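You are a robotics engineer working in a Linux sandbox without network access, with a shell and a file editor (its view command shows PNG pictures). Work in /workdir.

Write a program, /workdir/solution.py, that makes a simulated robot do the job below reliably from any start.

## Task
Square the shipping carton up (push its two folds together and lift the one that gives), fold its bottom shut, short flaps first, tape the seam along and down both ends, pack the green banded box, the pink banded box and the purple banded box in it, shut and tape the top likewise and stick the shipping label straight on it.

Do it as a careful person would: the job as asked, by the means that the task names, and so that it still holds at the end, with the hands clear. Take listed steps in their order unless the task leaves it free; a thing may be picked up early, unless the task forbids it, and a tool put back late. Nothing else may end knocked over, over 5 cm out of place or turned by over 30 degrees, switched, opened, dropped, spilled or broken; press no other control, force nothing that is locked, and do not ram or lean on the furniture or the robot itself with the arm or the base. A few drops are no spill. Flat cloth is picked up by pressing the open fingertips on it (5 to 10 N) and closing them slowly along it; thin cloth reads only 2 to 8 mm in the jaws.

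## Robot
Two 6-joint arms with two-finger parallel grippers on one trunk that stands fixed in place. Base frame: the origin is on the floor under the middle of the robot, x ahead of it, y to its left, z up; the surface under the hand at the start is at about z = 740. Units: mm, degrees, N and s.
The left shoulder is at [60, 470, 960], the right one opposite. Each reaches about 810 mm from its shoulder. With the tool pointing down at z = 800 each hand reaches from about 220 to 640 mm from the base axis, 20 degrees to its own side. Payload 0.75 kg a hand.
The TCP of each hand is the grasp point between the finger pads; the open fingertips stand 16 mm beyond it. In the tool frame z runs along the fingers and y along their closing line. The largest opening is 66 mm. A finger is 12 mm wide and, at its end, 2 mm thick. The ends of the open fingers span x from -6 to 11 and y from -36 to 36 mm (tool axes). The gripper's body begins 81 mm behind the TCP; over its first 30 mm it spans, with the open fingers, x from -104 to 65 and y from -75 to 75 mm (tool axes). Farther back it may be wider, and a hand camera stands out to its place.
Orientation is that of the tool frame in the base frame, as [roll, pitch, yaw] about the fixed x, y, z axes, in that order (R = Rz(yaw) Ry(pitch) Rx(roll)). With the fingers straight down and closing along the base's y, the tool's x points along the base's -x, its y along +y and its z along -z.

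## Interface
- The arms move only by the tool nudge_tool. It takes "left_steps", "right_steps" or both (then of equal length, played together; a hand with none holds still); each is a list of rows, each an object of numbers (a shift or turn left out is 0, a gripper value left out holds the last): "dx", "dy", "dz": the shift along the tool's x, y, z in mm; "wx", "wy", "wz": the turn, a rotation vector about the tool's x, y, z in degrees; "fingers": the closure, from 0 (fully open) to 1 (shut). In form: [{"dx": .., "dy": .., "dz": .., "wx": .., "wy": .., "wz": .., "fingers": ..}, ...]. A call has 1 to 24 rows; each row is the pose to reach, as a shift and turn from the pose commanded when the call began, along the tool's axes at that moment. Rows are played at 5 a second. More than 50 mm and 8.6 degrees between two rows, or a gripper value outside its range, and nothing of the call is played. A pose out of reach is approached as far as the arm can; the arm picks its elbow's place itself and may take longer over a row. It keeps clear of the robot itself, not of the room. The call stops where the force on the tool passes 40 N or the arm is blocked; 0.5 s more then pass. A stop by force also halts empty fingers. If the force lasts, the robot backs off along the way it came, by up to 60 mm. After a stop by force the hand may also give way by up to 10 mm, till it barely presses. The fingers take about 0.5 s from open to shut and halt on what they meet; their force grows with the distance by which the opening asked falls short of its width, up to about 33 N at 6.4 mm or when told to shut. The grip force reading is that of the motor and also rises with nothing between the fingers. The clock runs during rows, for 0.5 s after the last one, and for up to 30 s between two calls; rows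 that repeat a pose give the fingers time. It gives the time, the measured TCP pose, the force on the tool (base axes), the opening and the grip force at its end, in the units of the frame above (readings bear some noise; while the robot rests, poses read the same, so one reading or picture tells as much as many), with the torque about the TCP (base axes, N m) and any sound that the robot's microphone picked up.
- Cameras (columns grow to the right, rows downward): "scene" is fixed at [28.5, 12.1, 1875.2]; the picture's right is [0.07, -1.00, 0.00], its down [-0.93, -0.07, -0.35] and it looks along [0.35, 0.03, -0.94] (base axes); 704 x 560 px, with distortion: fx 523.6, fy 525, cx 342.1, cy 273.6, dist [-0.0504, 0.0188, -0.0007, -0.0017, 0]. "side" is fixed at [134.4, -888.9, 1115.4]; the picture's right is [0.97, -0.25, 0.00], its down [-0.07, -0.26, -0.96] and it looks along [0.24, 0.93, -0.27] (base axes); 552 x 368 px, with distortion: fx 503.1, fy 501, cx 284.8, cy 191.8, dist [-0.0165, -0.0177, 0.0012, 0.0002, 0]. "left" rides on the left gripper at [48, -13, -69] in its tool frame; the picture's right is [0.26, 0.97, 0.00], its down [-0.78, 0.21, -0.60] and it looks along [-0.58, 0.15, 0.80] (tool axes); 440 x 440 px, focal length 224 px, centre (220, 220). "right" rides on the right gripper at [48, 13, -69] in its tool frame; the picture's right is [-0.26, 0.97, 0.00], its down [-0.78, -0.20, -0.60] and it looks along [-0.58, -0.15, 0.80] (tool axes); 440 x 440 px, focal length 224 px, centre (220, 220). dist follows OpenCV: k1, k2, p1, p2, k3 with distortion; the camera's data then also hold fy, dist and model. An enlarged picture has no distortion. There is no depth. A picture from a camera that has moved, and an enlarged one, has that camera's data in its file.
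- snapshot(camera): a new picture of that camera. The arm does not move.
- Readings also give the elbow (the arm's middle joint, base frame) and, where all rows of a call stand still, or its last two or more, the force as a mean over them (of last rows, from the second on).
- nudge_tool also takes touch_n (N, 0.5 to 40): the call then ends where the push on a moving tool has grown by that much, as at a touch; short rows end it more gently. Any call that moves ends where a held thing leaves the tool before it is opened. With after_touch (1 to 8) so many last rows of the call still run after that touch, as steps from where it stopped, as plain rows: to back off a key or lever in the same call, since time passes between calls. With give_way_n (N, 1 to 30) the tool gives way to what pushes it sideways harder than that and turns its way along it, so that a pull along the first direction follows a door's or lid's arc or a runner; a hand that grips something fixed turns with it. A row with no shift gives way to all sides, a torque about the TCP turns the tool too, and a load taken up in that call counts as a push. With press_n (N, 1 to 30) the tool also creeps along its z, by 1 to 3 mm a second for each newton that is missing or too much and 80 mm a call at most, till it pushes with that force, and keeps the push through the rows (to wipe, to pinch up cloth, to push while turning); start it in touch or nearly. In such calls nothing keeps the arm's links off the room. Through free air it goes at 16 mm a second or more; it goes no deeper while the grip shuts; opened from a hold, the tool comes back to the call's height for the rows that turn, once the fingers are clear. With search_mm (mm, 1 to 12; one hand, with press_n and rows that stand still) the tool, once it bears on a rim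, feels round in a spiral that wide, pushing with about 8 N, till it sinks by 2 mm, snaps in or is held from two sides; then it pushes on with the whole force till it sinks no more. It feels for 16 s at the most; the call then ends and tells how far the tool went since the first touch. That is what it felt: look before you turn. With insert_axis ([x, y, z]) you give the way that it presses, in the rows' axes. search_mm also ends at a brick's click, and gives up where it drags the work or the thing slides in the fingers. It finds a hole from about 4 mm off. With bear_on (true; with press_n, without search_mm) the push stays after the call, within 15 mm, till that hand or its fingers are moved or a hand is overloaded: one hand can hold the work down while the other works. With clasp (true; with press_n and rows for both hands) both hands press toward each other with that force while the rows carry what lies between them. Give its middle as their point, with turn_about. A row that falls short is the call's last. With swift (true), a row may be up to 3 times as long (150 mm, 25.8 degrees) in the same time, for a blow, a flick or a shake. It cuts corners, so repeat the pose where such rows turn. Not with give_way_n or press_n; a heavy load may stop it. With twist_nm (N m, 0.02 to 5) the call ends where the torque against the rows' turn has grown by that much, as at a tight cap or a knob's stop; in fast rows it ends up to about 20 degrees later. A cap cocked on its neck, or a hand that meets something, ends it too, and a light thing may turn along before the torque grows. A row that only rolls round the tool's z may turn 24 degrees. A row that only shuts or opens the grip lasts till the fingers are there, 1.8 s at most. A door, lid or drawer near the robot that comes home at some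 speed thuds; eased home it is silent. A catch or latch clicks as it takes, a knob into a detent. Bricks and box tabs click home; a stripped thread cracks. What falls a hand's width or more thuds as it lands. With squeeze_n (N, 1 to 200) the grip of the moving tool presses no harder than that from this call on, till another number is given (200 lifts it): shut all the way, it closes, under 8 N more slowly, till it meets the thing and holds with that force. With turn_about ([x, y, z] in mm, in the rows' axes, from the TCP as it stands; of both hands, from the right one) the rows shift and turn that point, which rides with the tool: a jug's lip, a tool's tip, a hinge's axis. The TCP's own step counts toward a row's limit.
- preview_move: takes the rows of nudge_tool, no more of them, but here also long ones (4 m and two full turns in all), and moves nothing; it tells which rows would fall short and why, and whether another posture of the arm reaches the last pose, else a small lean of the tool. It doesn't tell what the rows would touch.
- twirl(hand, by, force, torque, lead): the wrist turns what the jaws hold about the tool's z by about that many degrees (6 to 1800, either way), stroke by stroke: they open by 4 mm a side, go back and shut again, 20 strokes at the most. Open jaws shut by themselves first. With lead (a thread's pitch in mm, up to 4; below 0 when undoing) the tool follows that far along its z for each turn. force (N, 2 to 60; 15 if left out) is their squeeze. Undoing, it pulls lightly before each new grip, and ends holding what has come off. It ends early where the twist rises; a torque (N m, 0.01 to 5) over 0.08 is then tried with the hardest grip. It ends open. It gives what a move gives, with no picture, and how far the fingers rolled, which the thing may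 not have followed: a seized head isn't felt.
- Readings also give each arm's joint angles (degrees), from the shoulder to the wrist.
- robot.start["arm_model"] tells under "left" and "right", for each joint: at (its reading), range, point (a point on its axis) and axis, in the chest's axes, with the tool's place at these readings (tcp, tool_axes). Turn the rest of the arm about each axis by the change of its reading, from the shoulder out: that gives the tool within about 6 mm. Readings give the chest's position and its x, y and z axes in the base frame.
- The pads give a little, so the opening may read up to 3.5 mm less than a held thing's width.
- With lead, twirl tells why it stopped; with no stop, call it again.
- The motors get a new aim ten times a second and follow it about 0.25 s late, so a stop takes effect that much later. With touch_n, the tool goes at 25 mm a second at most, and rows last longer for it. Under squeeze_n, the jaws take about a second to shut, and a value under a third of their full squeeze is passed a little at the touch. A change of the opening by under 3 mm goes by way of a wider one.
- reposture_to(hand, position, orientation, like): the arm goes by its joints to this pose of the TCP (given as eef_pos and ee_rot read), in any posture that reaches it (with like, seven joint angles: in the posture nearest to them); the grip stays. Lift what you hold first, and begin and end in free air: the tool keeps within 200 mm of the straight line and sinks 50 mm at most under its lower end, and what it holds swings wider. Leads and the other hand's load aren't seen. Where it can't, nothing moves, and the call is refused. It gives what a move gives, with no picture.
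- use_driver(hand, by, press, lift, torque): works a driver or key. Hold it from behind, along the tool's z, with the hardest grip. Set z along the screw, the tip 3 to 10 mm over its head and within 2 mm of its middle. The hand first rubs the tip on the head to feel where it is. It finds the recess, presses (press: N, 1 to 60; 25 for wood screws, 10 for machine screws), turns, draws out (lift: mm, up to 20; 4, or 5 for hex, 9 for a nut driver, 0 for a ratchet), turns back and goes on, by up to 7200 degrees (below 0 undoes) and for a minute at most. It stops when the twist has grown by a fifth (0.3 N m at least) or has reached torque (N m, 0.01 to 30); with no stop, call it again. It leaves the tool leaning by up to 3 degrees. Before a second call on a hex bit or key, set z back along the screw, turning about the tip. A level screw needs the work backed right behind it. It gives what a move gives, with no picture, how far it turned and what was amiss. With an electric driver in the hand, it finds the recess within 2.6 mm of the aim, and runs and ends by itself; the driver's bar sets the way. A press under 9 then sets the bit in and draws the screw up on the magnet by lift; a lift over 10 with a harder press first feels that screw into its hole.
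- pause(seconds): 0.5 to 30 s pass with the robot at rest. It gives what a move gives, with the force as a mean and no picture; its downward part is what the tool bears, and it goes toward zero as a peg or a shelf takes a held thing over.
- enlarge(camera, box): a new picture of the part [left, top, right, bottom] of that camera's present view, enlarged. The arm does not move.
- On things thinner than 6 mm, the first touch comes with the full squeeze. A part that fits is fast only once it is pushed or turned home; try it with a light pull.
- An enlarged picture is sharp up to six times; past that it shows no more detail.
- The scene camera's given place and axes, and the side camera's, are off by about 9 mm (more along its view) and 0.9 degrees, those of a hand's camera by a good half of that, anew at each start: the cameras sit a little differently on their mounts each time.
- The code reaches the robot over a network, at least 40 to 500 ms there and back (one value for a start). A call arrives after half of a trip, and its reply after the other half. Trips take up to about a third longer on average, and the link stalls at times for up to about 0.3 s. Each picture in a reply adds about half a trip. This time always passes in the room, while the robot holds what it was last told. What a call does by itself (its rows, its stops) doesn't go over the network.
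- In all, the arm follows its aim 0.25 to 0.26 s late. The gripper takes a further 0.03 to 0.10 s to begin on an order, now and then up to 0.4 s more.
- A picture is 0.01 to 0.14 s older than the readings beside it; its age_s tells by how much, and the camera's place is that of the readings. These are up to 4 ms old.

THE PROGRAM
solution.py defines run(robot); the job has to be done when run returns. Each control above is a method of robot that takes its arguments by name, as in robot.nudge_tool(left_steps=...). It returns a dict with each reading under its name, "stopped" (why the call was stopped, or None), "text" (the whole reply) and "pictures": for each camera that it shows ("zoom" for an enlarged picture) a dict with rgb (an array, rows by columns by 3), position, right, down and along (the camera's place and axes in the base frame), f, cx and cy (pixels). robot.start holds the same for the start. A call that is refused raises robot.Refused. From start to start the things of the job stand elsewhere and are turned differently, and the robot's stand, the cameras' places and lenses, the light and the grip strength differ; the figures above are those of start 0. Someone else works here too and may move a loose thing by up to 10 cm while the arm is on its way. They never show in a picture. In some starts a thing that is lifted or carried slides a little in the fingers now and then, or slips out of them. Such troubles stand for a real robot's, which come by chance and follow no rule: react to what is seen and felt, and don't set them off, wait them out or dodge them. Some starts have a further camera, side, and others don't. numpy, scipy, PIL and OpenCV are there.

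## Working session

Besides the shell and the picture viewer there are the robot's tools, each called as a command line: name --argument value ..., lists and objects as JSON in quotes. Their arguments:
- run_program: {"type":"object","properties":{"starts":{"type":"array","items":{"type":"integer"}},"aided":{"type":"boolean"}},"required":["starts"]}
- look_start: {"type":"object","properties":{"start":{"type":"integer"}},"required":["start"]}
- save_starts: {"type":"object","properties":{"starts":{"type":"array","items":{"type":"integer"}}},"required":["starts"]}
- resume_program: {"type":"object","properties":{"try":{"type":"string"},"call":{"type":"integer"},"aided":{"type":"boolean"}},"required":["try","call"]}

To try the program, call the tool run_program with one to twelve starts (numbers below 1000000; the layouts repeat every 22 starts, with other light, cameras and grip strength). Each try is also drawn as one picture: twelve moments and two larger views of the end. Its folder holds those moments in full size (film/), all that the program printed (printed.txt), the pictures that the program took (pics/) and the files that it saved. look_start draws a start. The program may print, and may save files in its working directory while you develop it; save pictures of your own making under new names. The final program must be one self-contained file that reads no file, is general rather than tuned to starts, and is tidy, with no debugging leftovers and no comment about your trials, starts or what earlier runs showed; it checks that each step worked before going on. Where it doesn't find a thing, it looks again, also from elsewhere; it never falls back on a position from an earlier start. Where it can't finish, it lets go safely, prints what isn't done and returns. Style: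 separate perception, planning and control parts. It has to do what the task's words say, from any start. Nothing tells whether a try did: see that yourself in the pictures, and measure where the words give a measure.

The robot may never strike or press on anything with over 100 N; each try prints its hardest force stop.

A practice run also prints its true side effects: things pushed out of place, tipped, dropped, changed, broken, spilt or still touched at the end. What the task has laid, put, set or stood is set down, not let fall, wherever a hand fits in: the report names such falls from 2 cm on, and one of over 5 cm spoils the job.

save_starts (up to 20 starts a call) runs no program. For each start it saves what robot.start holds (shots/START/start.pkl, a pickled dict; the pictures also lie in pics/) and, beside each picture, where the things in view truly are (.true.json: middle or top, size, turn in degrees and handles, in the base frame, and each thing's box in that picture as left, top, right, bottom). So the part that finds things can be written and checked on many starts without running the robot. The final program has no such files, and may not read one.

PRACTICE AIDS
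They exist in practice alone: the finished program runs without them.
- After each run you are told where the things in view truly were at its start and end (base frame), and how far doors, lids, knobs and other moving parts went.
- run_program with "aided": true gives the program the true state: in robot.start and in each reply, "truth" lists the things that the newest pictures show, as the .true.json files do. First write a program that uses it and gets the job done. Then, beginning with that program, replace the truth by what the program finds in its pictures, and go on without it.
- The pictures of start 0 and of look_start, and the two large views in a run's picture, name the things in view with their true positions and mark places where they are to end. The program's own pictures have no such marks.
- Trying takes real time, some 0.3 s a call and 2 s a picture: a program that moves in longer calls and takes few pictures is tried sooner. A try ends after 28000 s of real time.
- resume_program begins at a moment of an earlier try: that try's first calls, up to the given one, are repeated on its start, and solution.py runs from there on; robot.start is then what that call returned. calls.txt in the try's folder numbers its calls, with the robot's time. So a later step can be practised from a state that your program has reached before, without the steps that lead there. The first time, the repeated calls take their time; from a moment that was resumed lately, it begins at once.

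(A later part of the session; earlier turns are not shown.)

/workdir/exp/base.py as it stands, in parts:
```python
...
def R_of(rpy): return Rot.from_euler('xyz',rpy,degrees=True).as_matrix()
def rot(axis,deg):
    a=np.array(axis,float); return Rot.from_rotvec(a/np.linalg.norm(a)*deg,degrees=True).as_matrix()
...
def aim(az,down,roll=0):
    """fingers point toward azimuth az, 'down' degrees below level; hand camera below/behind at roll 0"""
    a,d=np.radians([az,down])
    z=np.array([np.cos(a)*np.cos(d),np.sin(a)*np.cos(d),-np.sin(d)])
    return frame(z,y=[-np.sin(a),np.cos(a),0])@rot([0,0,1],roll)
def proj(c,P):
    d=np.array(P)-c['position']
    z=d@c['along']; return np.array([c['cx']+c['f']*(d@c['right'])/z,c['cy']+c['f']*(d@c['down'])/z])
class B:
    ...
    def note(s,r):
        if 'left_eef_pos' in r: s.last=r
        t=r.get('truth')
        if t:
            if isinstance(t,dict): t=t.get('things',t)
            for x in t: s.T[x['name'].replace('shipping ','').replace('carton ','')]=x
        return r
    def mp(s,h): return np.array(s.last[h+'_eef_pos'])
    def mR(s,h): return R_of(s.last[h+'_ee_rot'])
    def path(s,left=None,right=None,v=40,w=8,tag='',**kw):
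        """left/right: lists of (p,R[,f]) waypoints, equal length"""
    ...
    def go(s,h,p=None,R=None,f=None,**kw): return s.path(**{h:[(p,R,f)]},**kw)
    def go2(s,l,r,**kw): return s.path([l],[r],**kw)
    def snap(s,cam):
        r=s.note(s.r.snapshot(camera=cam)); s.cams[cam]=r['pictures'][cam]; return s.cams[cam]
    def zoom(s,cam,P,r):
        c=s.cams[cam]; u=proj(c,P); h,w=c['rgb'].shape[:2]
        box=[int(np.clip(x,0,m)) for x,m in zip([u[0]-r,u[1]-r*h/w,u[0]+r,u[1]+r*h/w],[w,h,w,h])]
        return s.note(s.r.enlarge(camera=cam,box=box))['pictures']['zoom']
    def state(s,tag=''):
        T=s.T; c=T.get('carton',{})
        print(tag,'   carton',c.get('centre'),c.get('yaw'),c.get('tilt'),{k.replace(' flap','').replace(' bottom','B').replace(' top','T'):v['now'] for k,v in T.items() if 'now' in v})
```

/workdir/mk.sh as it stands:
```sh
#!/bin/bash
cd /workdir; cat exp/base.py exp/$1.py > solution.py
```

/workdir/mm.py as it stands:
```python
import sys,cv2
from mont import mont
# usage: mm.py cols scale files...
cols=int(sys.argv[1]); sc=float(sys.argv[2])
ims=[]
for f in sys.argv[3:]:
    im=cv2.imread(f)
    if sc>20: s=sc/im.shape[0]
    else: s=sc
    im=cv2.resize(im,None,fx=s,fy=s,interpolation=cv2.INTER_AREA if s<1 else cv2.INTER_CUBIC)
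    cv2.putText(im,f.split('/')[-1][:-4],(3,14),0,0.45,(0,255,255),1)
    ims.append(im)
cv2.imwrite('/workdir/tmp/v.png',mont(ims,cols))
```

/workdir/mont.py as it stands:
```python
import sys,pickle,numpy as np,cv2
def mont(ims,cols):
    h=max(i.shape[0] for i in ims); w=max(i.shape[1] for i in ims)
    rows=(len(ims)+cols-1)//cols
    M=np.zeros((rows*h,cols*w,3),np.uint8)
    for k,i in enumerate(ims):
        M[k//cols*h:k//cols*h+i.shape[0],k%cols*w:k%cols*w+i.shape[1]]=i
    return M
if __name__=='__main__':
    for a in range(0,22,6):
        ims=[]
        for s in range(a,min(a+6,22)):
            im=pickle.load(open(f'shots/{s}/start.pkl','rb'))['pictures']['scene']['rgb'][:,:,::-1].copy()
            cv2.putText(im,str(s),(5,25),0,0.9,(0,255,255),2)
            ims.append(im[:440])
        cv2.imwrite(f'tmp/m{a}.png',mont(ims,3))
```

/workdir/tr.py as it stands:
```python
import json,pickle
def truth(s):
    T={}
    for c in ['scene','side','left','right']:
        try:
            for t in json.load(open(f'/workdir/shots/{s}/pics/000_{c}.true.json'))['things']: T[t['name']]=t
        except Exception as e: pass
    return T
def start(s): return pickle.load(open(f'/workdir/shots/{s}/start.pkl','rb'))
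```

```bash
cd /workdir; P=runs/004_start8/pics; ls $P | grep png | tr '\n' ' '; python3 mm.py 4 440 $(ls $P/*zoom.png) $(ls $P/*right.png | tail -1)
```

```text
000_left.png 000_right.png 000_scene.png 000_side.png 004_right.png 005_zoom.png 010_right.png 011_zoom.png 016_right.png 017_zoom.png 023_zoom.png 024_zoom.png 026_zoom.png 029_zoom.png 030_right.png 
```

View /workdir/tmp/v.png

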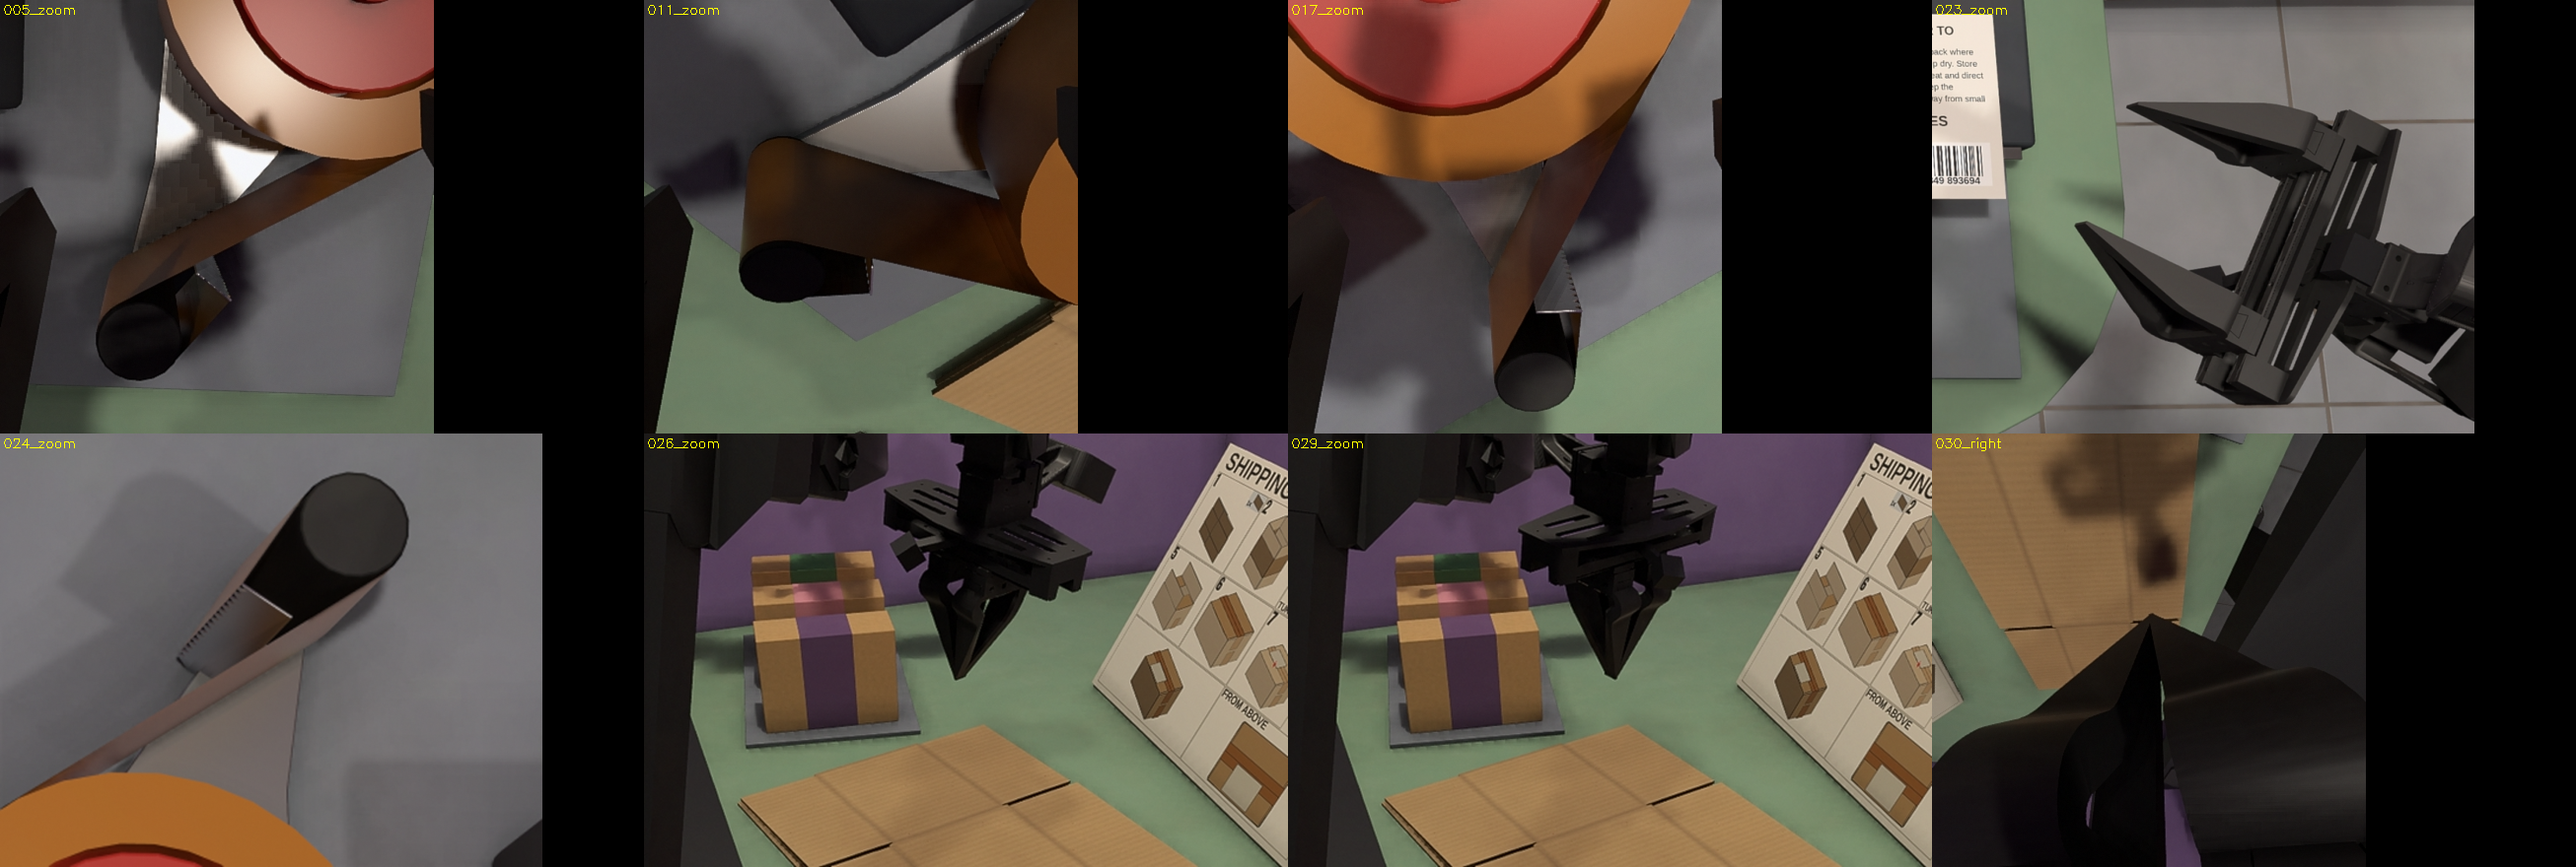

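```bash
cd /workdir; python3 - <<'E'
from tr import *
from mont import mont
import cv2
ims=[]
for s in range(22):
    p=start(s)['pictures']['side']
    im=cv2.resize(p['rgb'][:,:,::-1],None,fx=0.55,fy=0.55,interpolation=cv2.INTER_AREA)
    cv2.putText(im,f"{s} {p['position'].round()}",(3,14),0,0.45,(0,255,255),1); ims.append(im)
cv2.imwrite('tmp/v.png',mont(ims,6))
print(cv2.imread('runs/004_start8/film.png').shape,cv2.imread('runs/004_start8/film/'+sorted(__import__('os').listdir('runs/004_start8/film'))[5]).shape)
E
```

```text
(1000, 1280, 3) (400, 640, 3)
```

View /workdir/tmp/v.png

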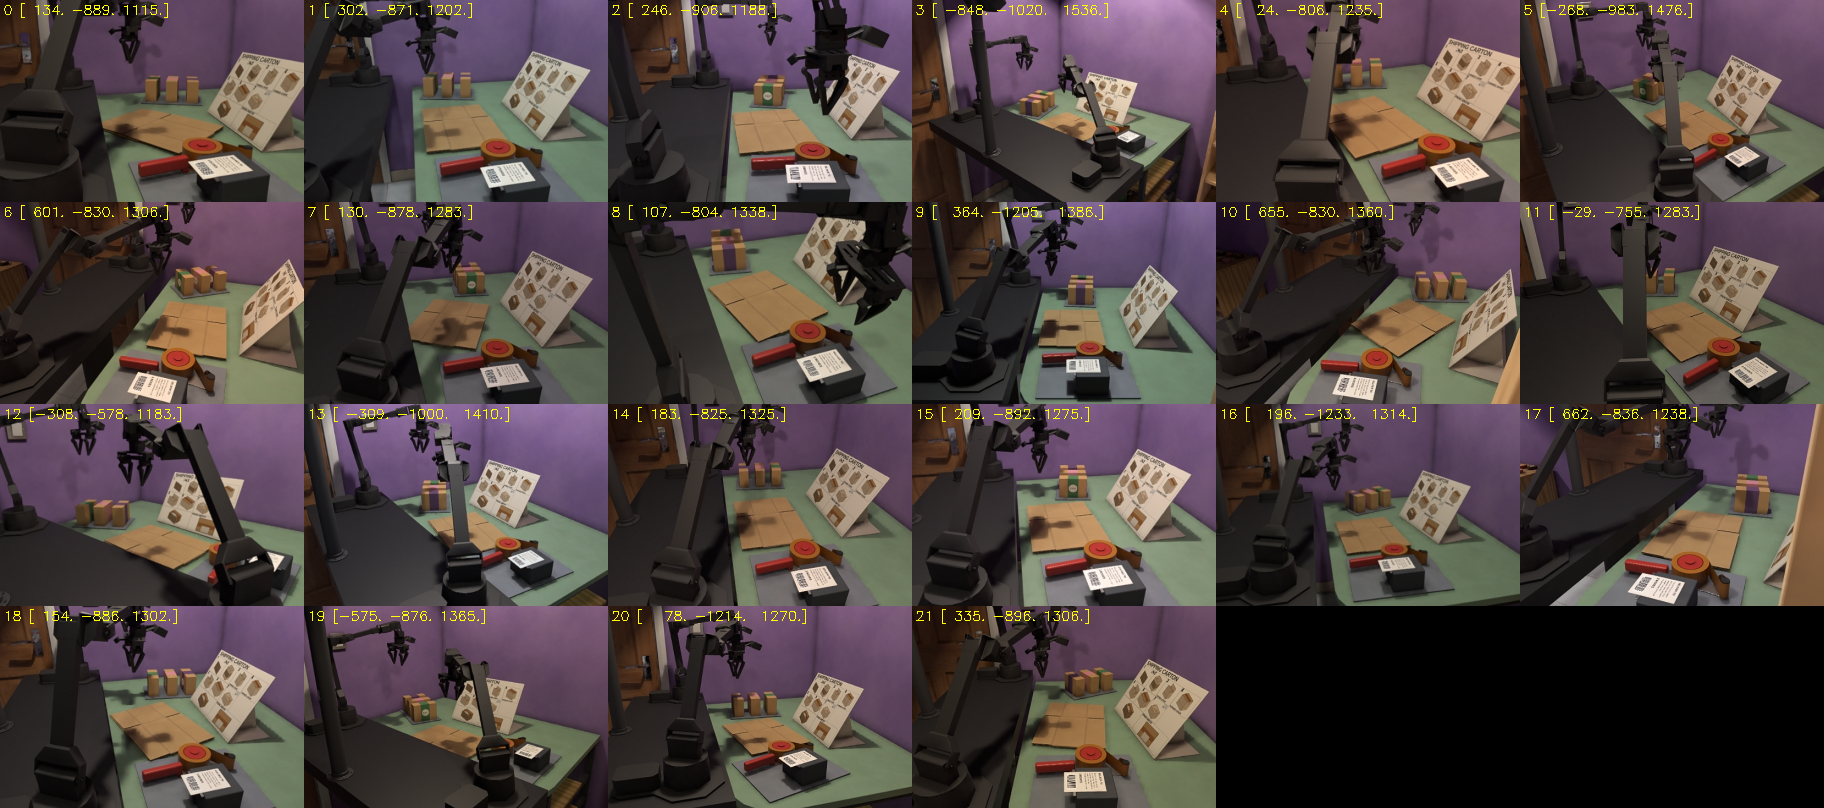

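View /workdir/runs/004_start8/film.png

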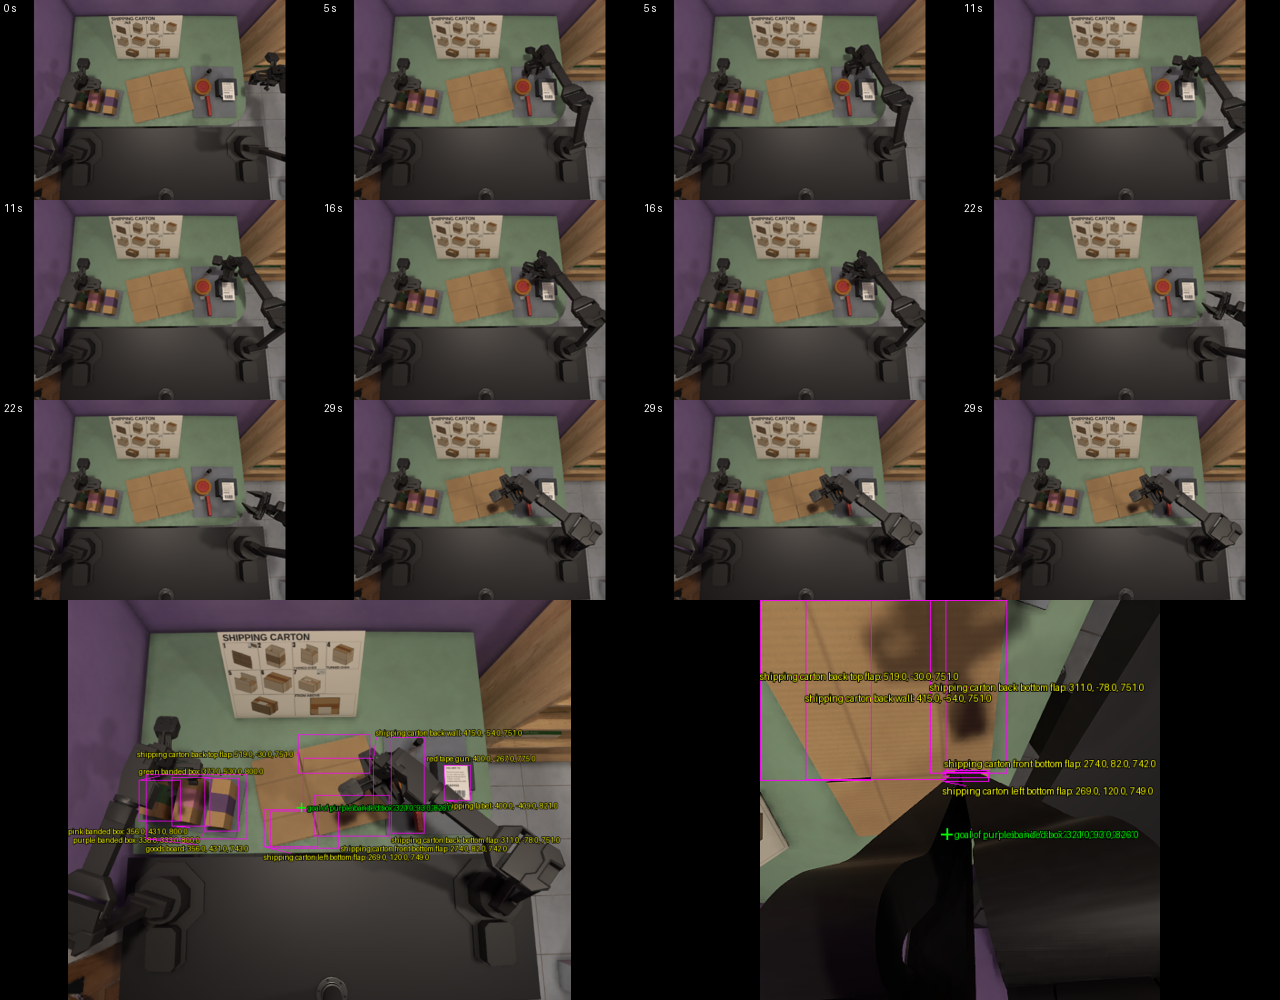

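```bash
cd /workdir; cat > exp/e2.py <<'E'
def run(robot):
    b=B(robot)
    X=378
    RL=aim(-70,65,90); RR=aim(70,55,90)
    def tip(P,R): return np.array(P,float)-R[:,2]*16
    b.go2((tip([X,250,950],RL),RL,1),(tip([X,-185,950],RR),RR,1))
    b.go2((tip([X,250,770],RL),),(tip([X,-185,770],RR),))
    b.snap('side'); b.snap('scene'); b.state()
    b.go2((tip([X,250,730],RL),),(tip([X,-185,730],RR),),v=8)
    b.zoom('side',[X,0,800],130); 
    b.go2((tip([X,228,730],RL),),(tip([X,-160,732],RR),),v=4)
    b.snap('scene'); b.state()
    for a in (8,20,40,60,80,100):
        P=[X,-7-152*np.cos(np.radians(a)),740+152*np.sin(np.radians(a))]
        b.go('right',tip(P,RR),v=6)
        b.snap('scene'); b.state(a)
        if a in(20,60,100): b.zoom('side',[X,0,800],130)
    b.go('right',b.p['right']+[0,-120,0],v=10)
    b.snap('scene'); b.state('rel')
    b.note(robot.pause(seconds=10))
    b.snap('scene'); b.state('10s')
    b.zoom('side',[X,0,800],130)
E
./mk.sh e2
```

```text
(no output)
```

run_program --starts '[9]' --aided true

```text
start 9: the program ran to its end; ended at 38 s after 28 calls; force stops 1, the hardest at 40 N; side effects: order purple is still touched; picture: runs/005_start9/film.png
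truly, at the start (base frame, mm): shipping carton middle [378.0, 113.0, 742.0], turned -90.0 degrees; green banded box middle [452.0, 533.0, 800.0], turned 173.0 degrees; shipping carton inside top [319.0, 113.0, 826.0], turned -90.0 degrees; pink banded box middle [443.0, 434.0, 800.0], turned 175.0 degrees; purple banded box middle [434.0, 334.0, 800.0], turned 177.0 degrees; shipping label middle [413.0, -417.0, 821.0], turned -90.0 degrees; shipping carton back bottom flap middle [271.0, -52.0, 751.0], turned to 0.0 degrees (shut 90.0, open 0.0); shipping carton back wall middle [378.0, -52.0, 751.0], turned to 178.0 degrees (shut 90.0, open 0.0); shipping carton right bottom flap middle [275.0, -90.0, 745.0], turned to -0.0 degrees (shut 90.0, open 0.0); shipping carton front bottom flap middle [271.0, 113.0, 742.0], turned to 0.0 degrees (shut 90.0, open 0.0); shipping carton right wall middle [378.0, -90.0, 745.0], turned to 2.0 degrees (shut 90.0, open 0.0); shipping carton left bottom flap middle [275.0, 151.0, 749.0], turned to 0.0 degrees (shut 90.0, open 0.0); shipping carton left wall middle [378.0, 150.0, 749.0], turned to 2.0 degrees (shut 90.0, open 0.0); shipping carton back top flap middle [485.0, -52.0, 751.0], turned to 0.0 degrees (shut 90.0, open 0.0); shipping carton front top flap middle [485.0, 113.0, 742.0], turned to 0.0 degrees (shut 90.0, open 0.0); shipping carton left top flap middle [481.0, 150.0, 749.0], turned to 0.0 degrees (shut 90.0, open 0.0)
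truly, at the end (base frame, mm): shipping carton middle [378.0, 113.0, 742.0], turned -90.0 degrees; green banded box middle [452.0, 533.0, 800.0], turned 173.0 degrees; shipping carton inside top [319.0, 113.0, 826.0], turned -90.0 degrees; pink banded box middle [443.0, 434.0, 800.0], turned 175.0 degrees; purple banded box middle [441.0, 339.0, 800.0], turned 175.0 degrees; shipping label middle [413.0, -417.0, 821.0], turned -90.0 degrees; shipping carton left wall middle [378.0, 150.0, 749.0], turned to 2.0 degrees (shut 90.0, open 0.0); shipping carton left top flap middle [481.0, 150.0, 749.0], turned to 0.0 degrees (shut 90.0, open 0.0); shipping carton left bottom flap middle [275.0, 151.0, 749.0], turned to 0.0 degrees (shut 90.0, open 0.0); shipping carton front top flap middle [485.0, 113.0, 742.0], turned to 0.0 degrees (shut 90.0, open 0.0); shipping carton front bottom flap middle [271.0, 113.0, 742.0], turned to 0.0 degrees (shut 90.0, open 0.0); shipping carton back wall middle [378.0, -52.0, 751.0], turned to 178.0 degrees (shut 90.0, open 0.0); shipping carton right wall middle [378.0, -90.0, 745.0], turned to 2.0 degrees (shut 90.0, open 0.0); goods board middle [443.0, 434.0, 743.0], turned 175.0 degrees; shipping carton right bottom flap middle [275.0, -90.0, 745.0], turned to -0.0 degrees (shut 90.0, open 0.0); shipping carton back bottom flap middle [271.0, -52.0, 751.0], turned to 0.0 degrees (shut 90.0, open 0.0)
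truly, parts that move: shipping carton back bottom flap turns from 90 (shut) to 0 (open) degrees: 0 at the start, 0 to 0 on the way, 0 at the end; shipping carton back wall turns from 90 (shut) to 0 (open) degrees: 178 at the start, 178 to 178 on the way, 178 at the end; shipping carton right bottom flap turns from 90 (shut) to 0 (open) degrees: -0 at the start, -0 to -0 on the way, -0 at the end; shipping carton front bottom flap turns from 90 (shut) to 0 (open) degrees: 0 at the start, 0 to 0 on the way, 0 at the end; shipping carton right wall turns from 90 (shut) to 0 (open) degrees: 2 at the start, 2 to 2 on the way, 2 at the end; shipping carton left bottom flap turns from 90 (shut) to 0 (open) degrees: 0 at the start, 0 to 0 on the way, 0 at the end; shipping carton left wall turns from 90 (shut) to 0 (open) degrees: 2 at the start, 2 to 2 on the way, 2 at the end; shipping carton back top flap turns from 90 (shut) to 0 (open) degrees: 0 at the start, 0 to 0 on the way, 0 at the end
ll': 2.0, 'backT': 0.0, 'frontT': 0.0, 'leftT': 0.0}
 t13 r cmd [ 374.9 -158.5  805.1] err [-1.6 -0.9 43.3] rot [-0.6  0.3  0.5] F [ 0.9  0.7 -6.9] w 0.1 q [ 36  16 122  58  23   4]
    ['stops so far: 1, the hardest at 40 N']
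20    carton [378.0, 113.0, 742.0] -90.0 0 {'backB': 0.0, 'back wall': 178.0, 'rightB': -0.0, 'frontB': 0.0, 'right wall': 2.0, 'leftB': 0.0, 'left wall': 2.0, 'backT': 0.0, 'frontT': 0.0, 'leftT': 0.0}
 t16 r cmd [ 374.9 -132.1  850.8] err [-1.3 -0.5 42.6] rot [-0.7  0.4  0.6] F [ 0.8  1.5 -7.7] w 0.1 q [ 40  12 115  40  28  26]
    ['stops so far: 1, the hardest at 40 N']
40    carton [378.0, 113.0, 742.0] -90.0 0 {'backB': 0.0, 'back wall': 178.0, 'rightB': -0.0, 'frontB': 0.0, 'right wall': 2.0, 'leftB': 0.0, 'left wall': 2.0, 'backT': 0.0, 'frontT': 0.0, 'leftT': 0.0}
 t18 r cmd [374.9 -91.6 884.7] err [-0.7 -1.1 48.3] rot [-0.2 -0.3  0.6] F [-3.7 -3.4 -3.6] w 0.1 q [ 44  12 107  29  32  41]
    ['stops so far: 1, the hardest at 40 N']
60    carton [378.0, 113.0, 742.0] -90.0 0 {'backB': 0.0, 'back wall': 178.0, 'rightB': -0.0, 'frontB': 0.0, 'right wall': 2.0, 'leftB': 0.0, 'left wall': 2.0, 'backT': 0.0, 'frontT': 0.0, 'leftT': 0.0}
 t21 r cmd [374.9 -42.  902.8] err [-1.5  0.2 52.8] rot [-0.  -0.6  0.6] F [-6.2 -8.2 -1.4] w 0.1 q [49 16 96 21 36 54]
    ['stops so far: 1, the hardest at 40 N']
80    carton [378.0, 113.0, 742.0] -90.0 0 {'backB': 0.0, 'back wall': 178.0, 'rightB': -0.0, 'frontB': 0.0, 'right wall': 2.0, 'leftB': 0.0, 'left wall': 2.0, 'backT': 0.0, 'frontT': 0.0, 'leftT': 0.0}
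 t24 r cmd [374.9  10.8 902.8] err [-2.2 -0.3 51.8] rot [-0.1 -0.6  0.7] F [-7.1 -9.5 -2.1] w 0.1 q [54 24 84 16 38 62]
    ['stops so far: 1, the hardest at 40 N']
100    carton [378.0, 113.0, 742.0] -90.0 0 {'backB': 0.0, 'back wall': 178.0, 'rightB': -0.0, 'frontB': 0.0, 'right wall': 2.0, 'leftB': 0.0, 'left wall': 2.0, 'backT': 0.0, 'frontT': 0.0, 'leftT': 0.0}
 t27 r cmd [ 374.9 -109.2  902.8] err [-1.7  4.  45.9] rot [-0.6  0.1  1. ] F [ 8.   7.4 -1.1] w 0.1 q [ 43  10 107  28  35  42]
    ['stops so far: 1, the hardest at 40 N']
rel    carton [378.0, 113.0, 742.0] -90.0 0 {'backB': 0.0, 'back wall': 178.0, 'rightB': -0.0, 'frontB': 0.0, 'right wall': 2.0, 'leftB': 0.0, 'left wall': 2.0, 'backT': 0.0, 'frontT': 0.0, 'leftT': 0.0}
10s    carton [378.0, 113.0, 742.0] -90.0 0 {'backB': 0.0, 'back wall': 178.0, 'rightB': -0.0, 'frontB': 0.0, 'right wall': 2.0, 'leftB': 0.0, 'left wall': 2.0, 'backT': 0.0, 'frontT': 0.0, 'leftT': 0.0}
```

```bash
cd /workdir; P=runs/005_start9; head -16 $P/printed.txt | cut -c1-400; python3 mm.py 2 400 $(ls $P/pics/*side.png | tail -1) $(ls $P/pics/*zoom.png | head -1)
```

```text
 t5 l cmd [375.7 256.4 964.5] err [-3.4  1.5 -0.8] rot [ 0.3  0.1 -0.4] F [-6.3  2.6  0.8] w 0.1 q [  25   -4  117   22   51 -147]
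 t5 r cmd [ 374.9 -193.6  963.1] err [-0.7  0.3 -3.5] rot [0.1 0.9 0. ] F [ 8.3  4.7 -1. ] w 0.1 q [ 31   0 118  35  40  29]
 t7 l cmd [375.7 256.4 784.5] err [ 1.6 -3.6 27.5] rot [ 0.2 -0.7 -1.3] F [ 4.  -1.3 -6.8] w 0.1 q [  26   16  127   44   25 -174]
 t7 r cmd [ 374.9 -193.6  783.1] err [ 1.4  2.7 20.4] rot [ 0.5 -0.6  0.9] F [ 4.4  3.  -5.9] w 0.1 q [ 31  21 126  81  22 -25]
    ['left hand out of reach, approached as far as the arm can: row 5 (row 5: joint 6 at its end (1 is at the shoulder); short by 14.0 mm and 1.0 degrees)', 'stops so far: 1, the hardest at 40 N', 'stopped in row 5 (left hand): the force on the tool passed its limit at 40 N (the readings are from after the stop); the commanded pose is now the measured one']
   STOP stopped in row 5 (left hand): the force on the tool passed its limit at 40 N (the readings are from after the stop); the commanded pose is now the measured one
    carton [378.0, 113.0, 742.0] -90.0 0 {'backB': 0.0, 'back wall': 178.0, 'rightB': -0.0, 'frontB': 0.0, 'right wall': 2.0, 'leftB': 0.0, 'left wall': 2.0, 'backT': 0.0, 'frontT': 0.0, 'leftT': 0.0}
 t8 l cmd [375.7 256.4 744.5] err [ 3. -5. 68.] rot [-0.3 -0.3  0.4] F [-3.   1.7  8.5] w 0.1 q [  26   16  127   45   25 -175]
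 t8 r cmd [ 374.9 -193.6  743.1] err [ 2.2  4.6 56. ] rot [ 0.3 -0.9  1. ] F [-1.4 -1.4  3.7] w 0.1 q [ 31  22 126  85  22 -30]
    ['left hand out of reach, approached as far as the arm can: row 2 (row 2: joint 6 at its end (1 is at the shoulder); short by 8.0 mm and 0.0 degrees)', 'stops so far: 1, the hardest at 40 N']
 t10 l cmd [375.7 234.4 744.5] err [-0.2 -3.7 65.7] rot [-0.3  0.1  0.3] F [-8.3  4.5  7.4] w 0.1 q [  29   17  126   44   24 -170]
 t10 r cmd [ 374.9 -168.6  745.1] err [ 0.   2.1 53.9] rot [ 0.4 -0.4  0.8] F [-5.  -5.3  5.4] w 0.1 q [ 35  23 124  84  20 -25]
    ['stops so far: 1, the hardest at 40 N']
    carton [378.0, 113.0, 742.0] -90.0 0 {'backB': 0.0, 'back wall': 178.0, 'rightB': -0.0, 'frontB': 0.0, 'right wall': 2.0, 'leftB': 0.0, 'left wall': 2.0, 'backT': 0.0, 'frontT': 0.0, 'leftT': 0.0}
 t12 r cmd [ 374.9 -166.1  774.3] err [-1.1 -0.9 43.5] rot [-0.6  0.3  0.5] F [ 1.2  1.  -6.7] w 0.1 q [ 35  20 123  71  21 -11]
    ['stops so far: 1, the hardest at 40 N']
```

View /workdir/tmp/v.png

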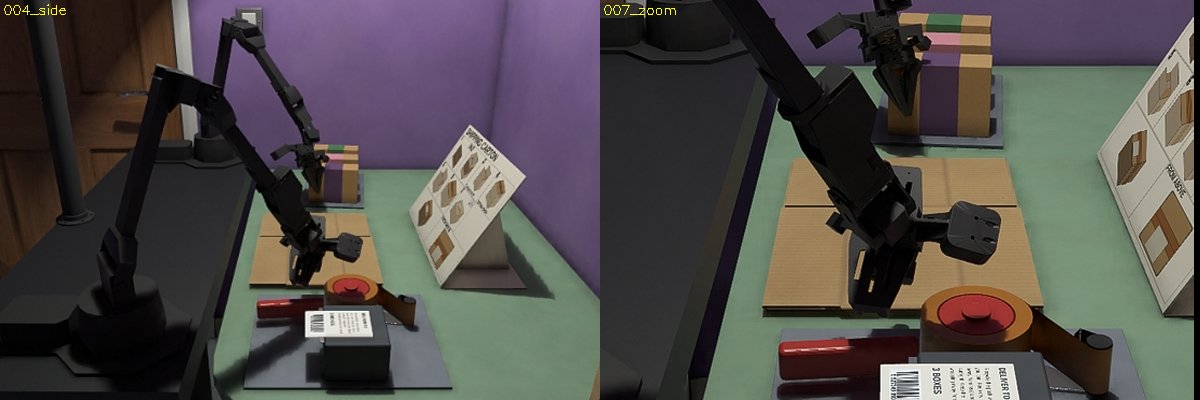

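```bash
cd /workdir
cat >> exp/base.py <<'E'
SH={'left':np.array([60,470,960.]),'right':np.array([60,-470,960.])}
def Ry(a): return rot([0,1,0],a)
def Rz(a): return rot([0,0,1],a)
def Rx(a): return rot([1,0,0],a)
UP=np.array([60,0,300.])
def ik(h,p,R,flip=False):
    """joint readings (6) for a TCP pose; None when out of reach"""
    w=np.array(p)-200*R[:,2]-SH[h]
    az=np.degrees(np.arctan2(w[1],w[0])); r=np.hypot(w[0],w[1]); d=np.linalg.norm(w)
    L1=305.9; c=(d*d+L1*L1-300**2)/(2*d*L1)
    if abs(c)>1: return None
    e1=np.degrees(np.arctan2(w[2],r)+np.arccos(c))
    el=L1*np.array([np.cos(np.radians(e1)),np.sin(np.radians(e1))])
    e2=np.degrees(np.arctan2(w[2]-el[1],r-el[0]))
    q2=90-e1-11.31; q3=90-e2-q2
    F=Rz(az)@Ry(-e2); M=F.T@R@np.array([[0,0,1.],[0,1,0],[-1,0,0]]).T
    a,b_,c_=Rot.from_matrix(M).as_euler('XYX',degrees=True)
    if flip: a,b_,c_=(a+360)%360-180,-b_,(c_+360)%360-180
    s=-1 if h=='left' else 1
    return np.array([s*az,q2,q3,s*a,b_,s*c_])
E
cat > exp/t.py <<'E'
from base import *
import sys; sys.path.append('/workdir')
from tr import *
for s in (0,2):
  st=start(s)
  for h in H: print(ik(h,st[h+'_eef_pos'],R_of(st[h+'_ee_rot'])),st[h+'_joint angles'])
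print(ik('left',[375.7,256.4,964.5],aim(-70,65,90)),ik('right',[374.9,-193.6,963.1],aim(70,55,90)))
E
cd exp; python3 t.py
cat > e3.py <<'E'
def run(robot):
    b=B(robot)
    b.go2(([250,560,1100],),([300,-500,1100],))
    b.zoom('scene',[380,0,1000],110)
    P=np.array([400,-20,1030.]); log=[]
    for f,dn,rolls in((1,0,(0,45,90,135,-45,-90)),(0,0,(0,90,-90)),(1,45,(0,90)),(1,90,(0,))):
        for r in rolls:
            R=aim(70,dn,r); b.go('right',P+R[:,2]*100,R,f=f)
            z=b.zoom('scene',[380,0,1000],110); log.append((b.mp('right'),b.mR('right'),f,z))
    pickle.dump(log,open('hull.pkl','wb'))
E
../mk.sh e3
```

```text
[16.7 -9.1 96.2  0.  93.7 16.7] [16.7, -9.1, 0.0, 96.1, 0.0, 93.7, 16.6]
[ 64.7  41.6  35.4  -0.  103.9  64.5] [64.6, 41.7, 0.0, 35.3, 0.0, 104.0, 64.4]
[ 8.3 -2.  91.5 -0.2 91.5  8.2] [8.2, -1.9, 0.0, 91.5, -0.1, 91.4, 8.1]
[ 0.1 -4.  99.3  0.1 85.5  0. ] [0.1, -3.9, 0.0, 99.2, 0.1, 85.4, -0.1]
[  25.1   -3.7  116.7   22.6   50.9 -146.8] [ 31.5  -1.  117.5  33.9  39.9  29.6]
```

run_program --starts '[14]'

```text
start 14: the program ran to its end; ended at 41 s after 26 calls; force stops 0; side effects: none; picture: runs/006_start14/film.png
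truly, at the start (base frame, mm): shipping carton middle [378.0, 113.0, 742.0], turned -90.0 degrees; green banded box middle [517.0, 448.0, 800.0], turned 81.0 degrees; shipping carton inside top [319.0, 113.0, 826.0], turned -90.0 degrees; pink banded box middle [418.0, 461.0, 800.0], turned 83.0 degrees; purple banded box middle [319.0, 473.0, 800.0], turned 85.0 degrees; shipping label middle [413.0, -417.0, 821.0], turned -90.0 degrees; shipping carton back bottom flap middle [271.0, -52.0, 751.0], turned to 0.0 degrees (shut 90.0, open 0.0); shipping carton back wall middle [378.0, -52.0, 751.0], turned to 178.0 degrees (shut 90.0, open 0.0); shipping carton right bottom flap middle [275.0, -90.0, 745.0], turned to -0.0 degrees (shut 90.0, open 0.0); shipping carton front bottom flap middle [271.0, 113.0, 742.0], turned to 0.0 degrees (shut 90.0, open 0.0); goods board middle [418.0, 461.0, 743.0], turned 83.0 degrees; shipping carton left bottom flap middle [275.0, 151.0, 749.0], turned to 0.0 degrees (shut 90.0, open 0.0); shipping carton right wall middle [378.0, -90.0, 745.0], turned to 2.0 degrees (shut 90.0, open 0.0); shipping carton left wall middle [378.0, 150.0, 749.0], turned to 2.0 degrees (shut 90.0, open 0.0); shipping carton back top flap middle [485.0, -52.0, 751.0], turned to 0.0 degrees (shut 90.0, open 0.0); shipping carton front top flap middle [485.0, 113.0, 742.0], turned to 0.0 degrees (shut 90.0, open 0.0)
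truly, at the end (base frame, mm): shipping carton middle [378.0, 113.0, 742.0], turned -90.0 degrees; green banded box middle [517.0, 448.0, 800.0], turned 81.0 degrees; shipping carton inside top [319.0, 113.0, 826.0], turned -90.0 degrees; pink banded box middle [418.0, 461.0, 800.0], turned 83.0 degrees; purple banded box middle [319.0, 473.0, 800.0], turned 85.0 degrees; shipping label middle [413.0, -417.0, 821.0], turned -90.0 degrees; shipping carton back wall middle [378.0, -52.0, 751.0], turned to 178.0 degrees (shut 90.0, open 0.0); shipping carton back bottom flap middle [271.0, -52.0, 751.0], turned to 0.0 degrees (shut 90.0, open 0.0); shipping carton front bottom flap middle [271.0, 113.0, 742.0], turned to 0.0 degrees (shut 90.0, open 0.0); shipping carton right bottom flap middle [275.0, -90.0, 745.0], turned to -0.0 degrees (shut 90.0, open 0.0); shipping carton right wall middle [378.0, -90.0, 745.0], turned to 2.0 degrees (shut 90.0, open 0.0); shipping carton left bottom flap middle [275.0, 151.0, 749.0], turned to 0.0 degrees (shut 90.0, open 0.0); shipping carton left wall middle [378.0, 150.0, 749.0], turned to 2.0 degrees (shut 90.0, open 0.0); shipping carton back top flap middle [485.0, -52.0, 751.0], turned to 0.0 degrees (shut 90.0, open 0.0); shipping carton front top flap middle [485.0, 113.0, 742.0], turned to 0.0 degrees (shut 90.0, open 0.0); shipping carton left top flap middle [481.0, 150.0, 749.0], turned to 0.0 degrees (shut 90.0, open 0.0)
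truly, parts that move: shipping carton back bottom flap turns from 90 (shut) to 0 (open) degrees: 0 at the start, 0 to 0 on the way, 0 at the end; shipping carton back wall turns from 90 (shut) to 0 (open) degrees: 178 at the start, 178 to 178 on the way, 178 at the end; shipping carton right bottom flap turns from 90 (shut) to 0 (open) degrees: -0 at the start, -0 to -0 on the way, -0 at the end; shipping carton front bottom flap turns from 90 (shut) to 0 (open) degrees: 0 at the start, 0 to 0 on the way, 0 at the end; shipping carton left bottom flap turns from 90 (shut) to 0 (open) degrees: 0 at the start, 0 to 0 on the way, 0 at the end; shipping carton right wall turns from 90 (shut) to 0 (open) degrees: 2 at the start, 2 to 2 on the way, 2 at the end; shipping carton left wall turns from 90 (shut) to 0 (open) degrees: 2 at the start, 2 to 2 on the way, 2 at the end; shipping carton back top flap turns from 90 (shut) to 0 (open) degrees: 0 at the start, 0 to 0 on the way, 0 at the end
 t3 l cmd [ 250.  560. 1100.] err [ 1.1  1.3 -0.1] rot [-0.6 -0.5  0.1] F [6.2 2.4 3.8] w 66.0 q [-26 -27 108   0  99 -26]
 t3 r cmd [ 300. -500. 1100.] err [-1.7 -1.1 -4.8] rot [ 1.2  0.5 -0. ] F [-5.4  1.  -7.2] w 66.3 q [ -8 -21 105   0  98  -8]
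 t8 r cmd [ 434.2   74.  1030. ] err [-2.3 -5.1  2.1] rot [-0.2  0.2 -0.4] F [-7.8 -9.1  2.4] w 0.0 q [  49   31   90  144   36 -149]
 t10 r cmd [ 434.2   74.  1030. ] err [-1.1 -1.9  0.8] rot [-0.   0.3 -0. ] F [-5.9 -8.3  2.3] w 0.0 q [  49   32   89  143   36 -104]
 t12 r cmd [ 434.2   74.  1030. ] err [-0.9 -1.   0.8] rot [-0.1 -0.1  0.1] F [-8.1 -8.3  1.8] w 0.0 q [ 49  32  88 143  36 -59]
 t14 r cmd [ 434.2   74.  1030. ] err [-0.6 -1.   1. ] rot [ 0.   0.3 -0. ] F [-4.3 -3.9  1.4] w 0.0 q [ 49  32  88 143  36 -14]
 t19 r cmd [ 434.2   74.  1030. ] err [-2.  -0.2 -0.5] rot [ 5.2 16.8  0.6] F [-7.  -6.9 -0.4] w 0.0 q [  49   32   88  141   36 -175]
    ['right hand out of reach, approached as far as the arm can: row 22 (row 22: joint 6 at its end (1 is at the shoulder); short by 3.0 mm and 8.0 degrees)']
 t20 r cmd [ 434.2   74.  1030. ] err [-0.4  0.1 -0.1] rot [19.3 58.   0.2] F [-6.9 -7.  -1.1] w 0.0 q [  49   32   88  140   35 -175]
    ['right hand out of reach, approached as far as the arm can: row 1 (row 1: joint 6 at its end (1 is at the shoulder); short by 2.0 mm and 6.0 degrees)']
 t23 r cmd [ 434.2   74.  1030. ] err [ 2.1 -0.4  4. ] rot [19.5 56.7  0.5] F [-5.2 -6.5  2.6] w 66.2 q [ 49  32  87 139  35 -85]
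 t26 r cmd [ 434.2   74.  1030. ] err [ 2.3 -0.3  4.2] rot [19.6 56.9  0.4] F [-3.2 -3.4  0.1] w 66.2 q [ 49  32  87 140  36   5]
 t32 r cmd [ 434.2   74.  1030. ] err [ 3.2 -0.5  3.6] rot [19.9 57.6  0.3] F [-2.4 -3.4  3.4] w 66.2 q [  49   32   87  140   35 -175]
 t35 r cmd [424.2  46.4 959.3] err [-57.2  19.3  40.1] rot [19.4 56.6  0.8] F [-12.2 -10.7   0.4] w 0.0 q [ 44  39  67  74  64 -30]
 t38 r cmd [424.2  46.4 959.3] err [-55.9  20.1  38.3] rot [19.3 56.8  0.6] F [-4.2 -3.7 -0.6] w 0.0 q [44 40 66 74 64 60]
 t41 r cmd [400. -20. 930.] err [-70.   35.3  56. ] rot [ 19.4  61.9 -14.1] F [-4.9 -4.8  1.9] w 0.0 q [ 43  67  14  66 113  10]
    ['right hand out of reach, approached as far as the arm can: row 12 (row 12: the arm is stretched; short by 3.0 mm and 7.0 degrees)']
```

```bash
cd /workdir; python3 - <<'E'
import pickle,cv2,numpy as np,sys
sys.path.append('exp')
from base import *
from mont import mont
L=pickle.load(open('runs/006_start14/hull.pkl','rb'))
ims=[]
for i in (0,2,7,8):
    p,R,f,c=L[i]
    im=np.clip(c['rgb'][:,:,::-1]*1.6,0,255).astype(np.uint8).copy()
    # grid in the tool plane most facing the camera
    ax=0 if abs(R[2,0])<abs(R[2,1]) else 1
    for a in range(-120,121,20):
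        for z in range(-220,41,20):
            v=np.zeros(3); v[ax]=a; v[2]=z
            u=proj(c,p+R@v); cv2.circle(im,(int(u[0]),int(u[1])),2 if (a%100 or z%100) else 4,(0,255,255) if a>=0 else (255,255,0),-1)
    cv2.putText(im,'xy'[ax],(5,30),0,1,(0,0,255),2)
    ims.append(im[60:,150:])
cv2.imwrite('tmp/v.png',mont(ims,4))
E
```

```text
(no output)
```

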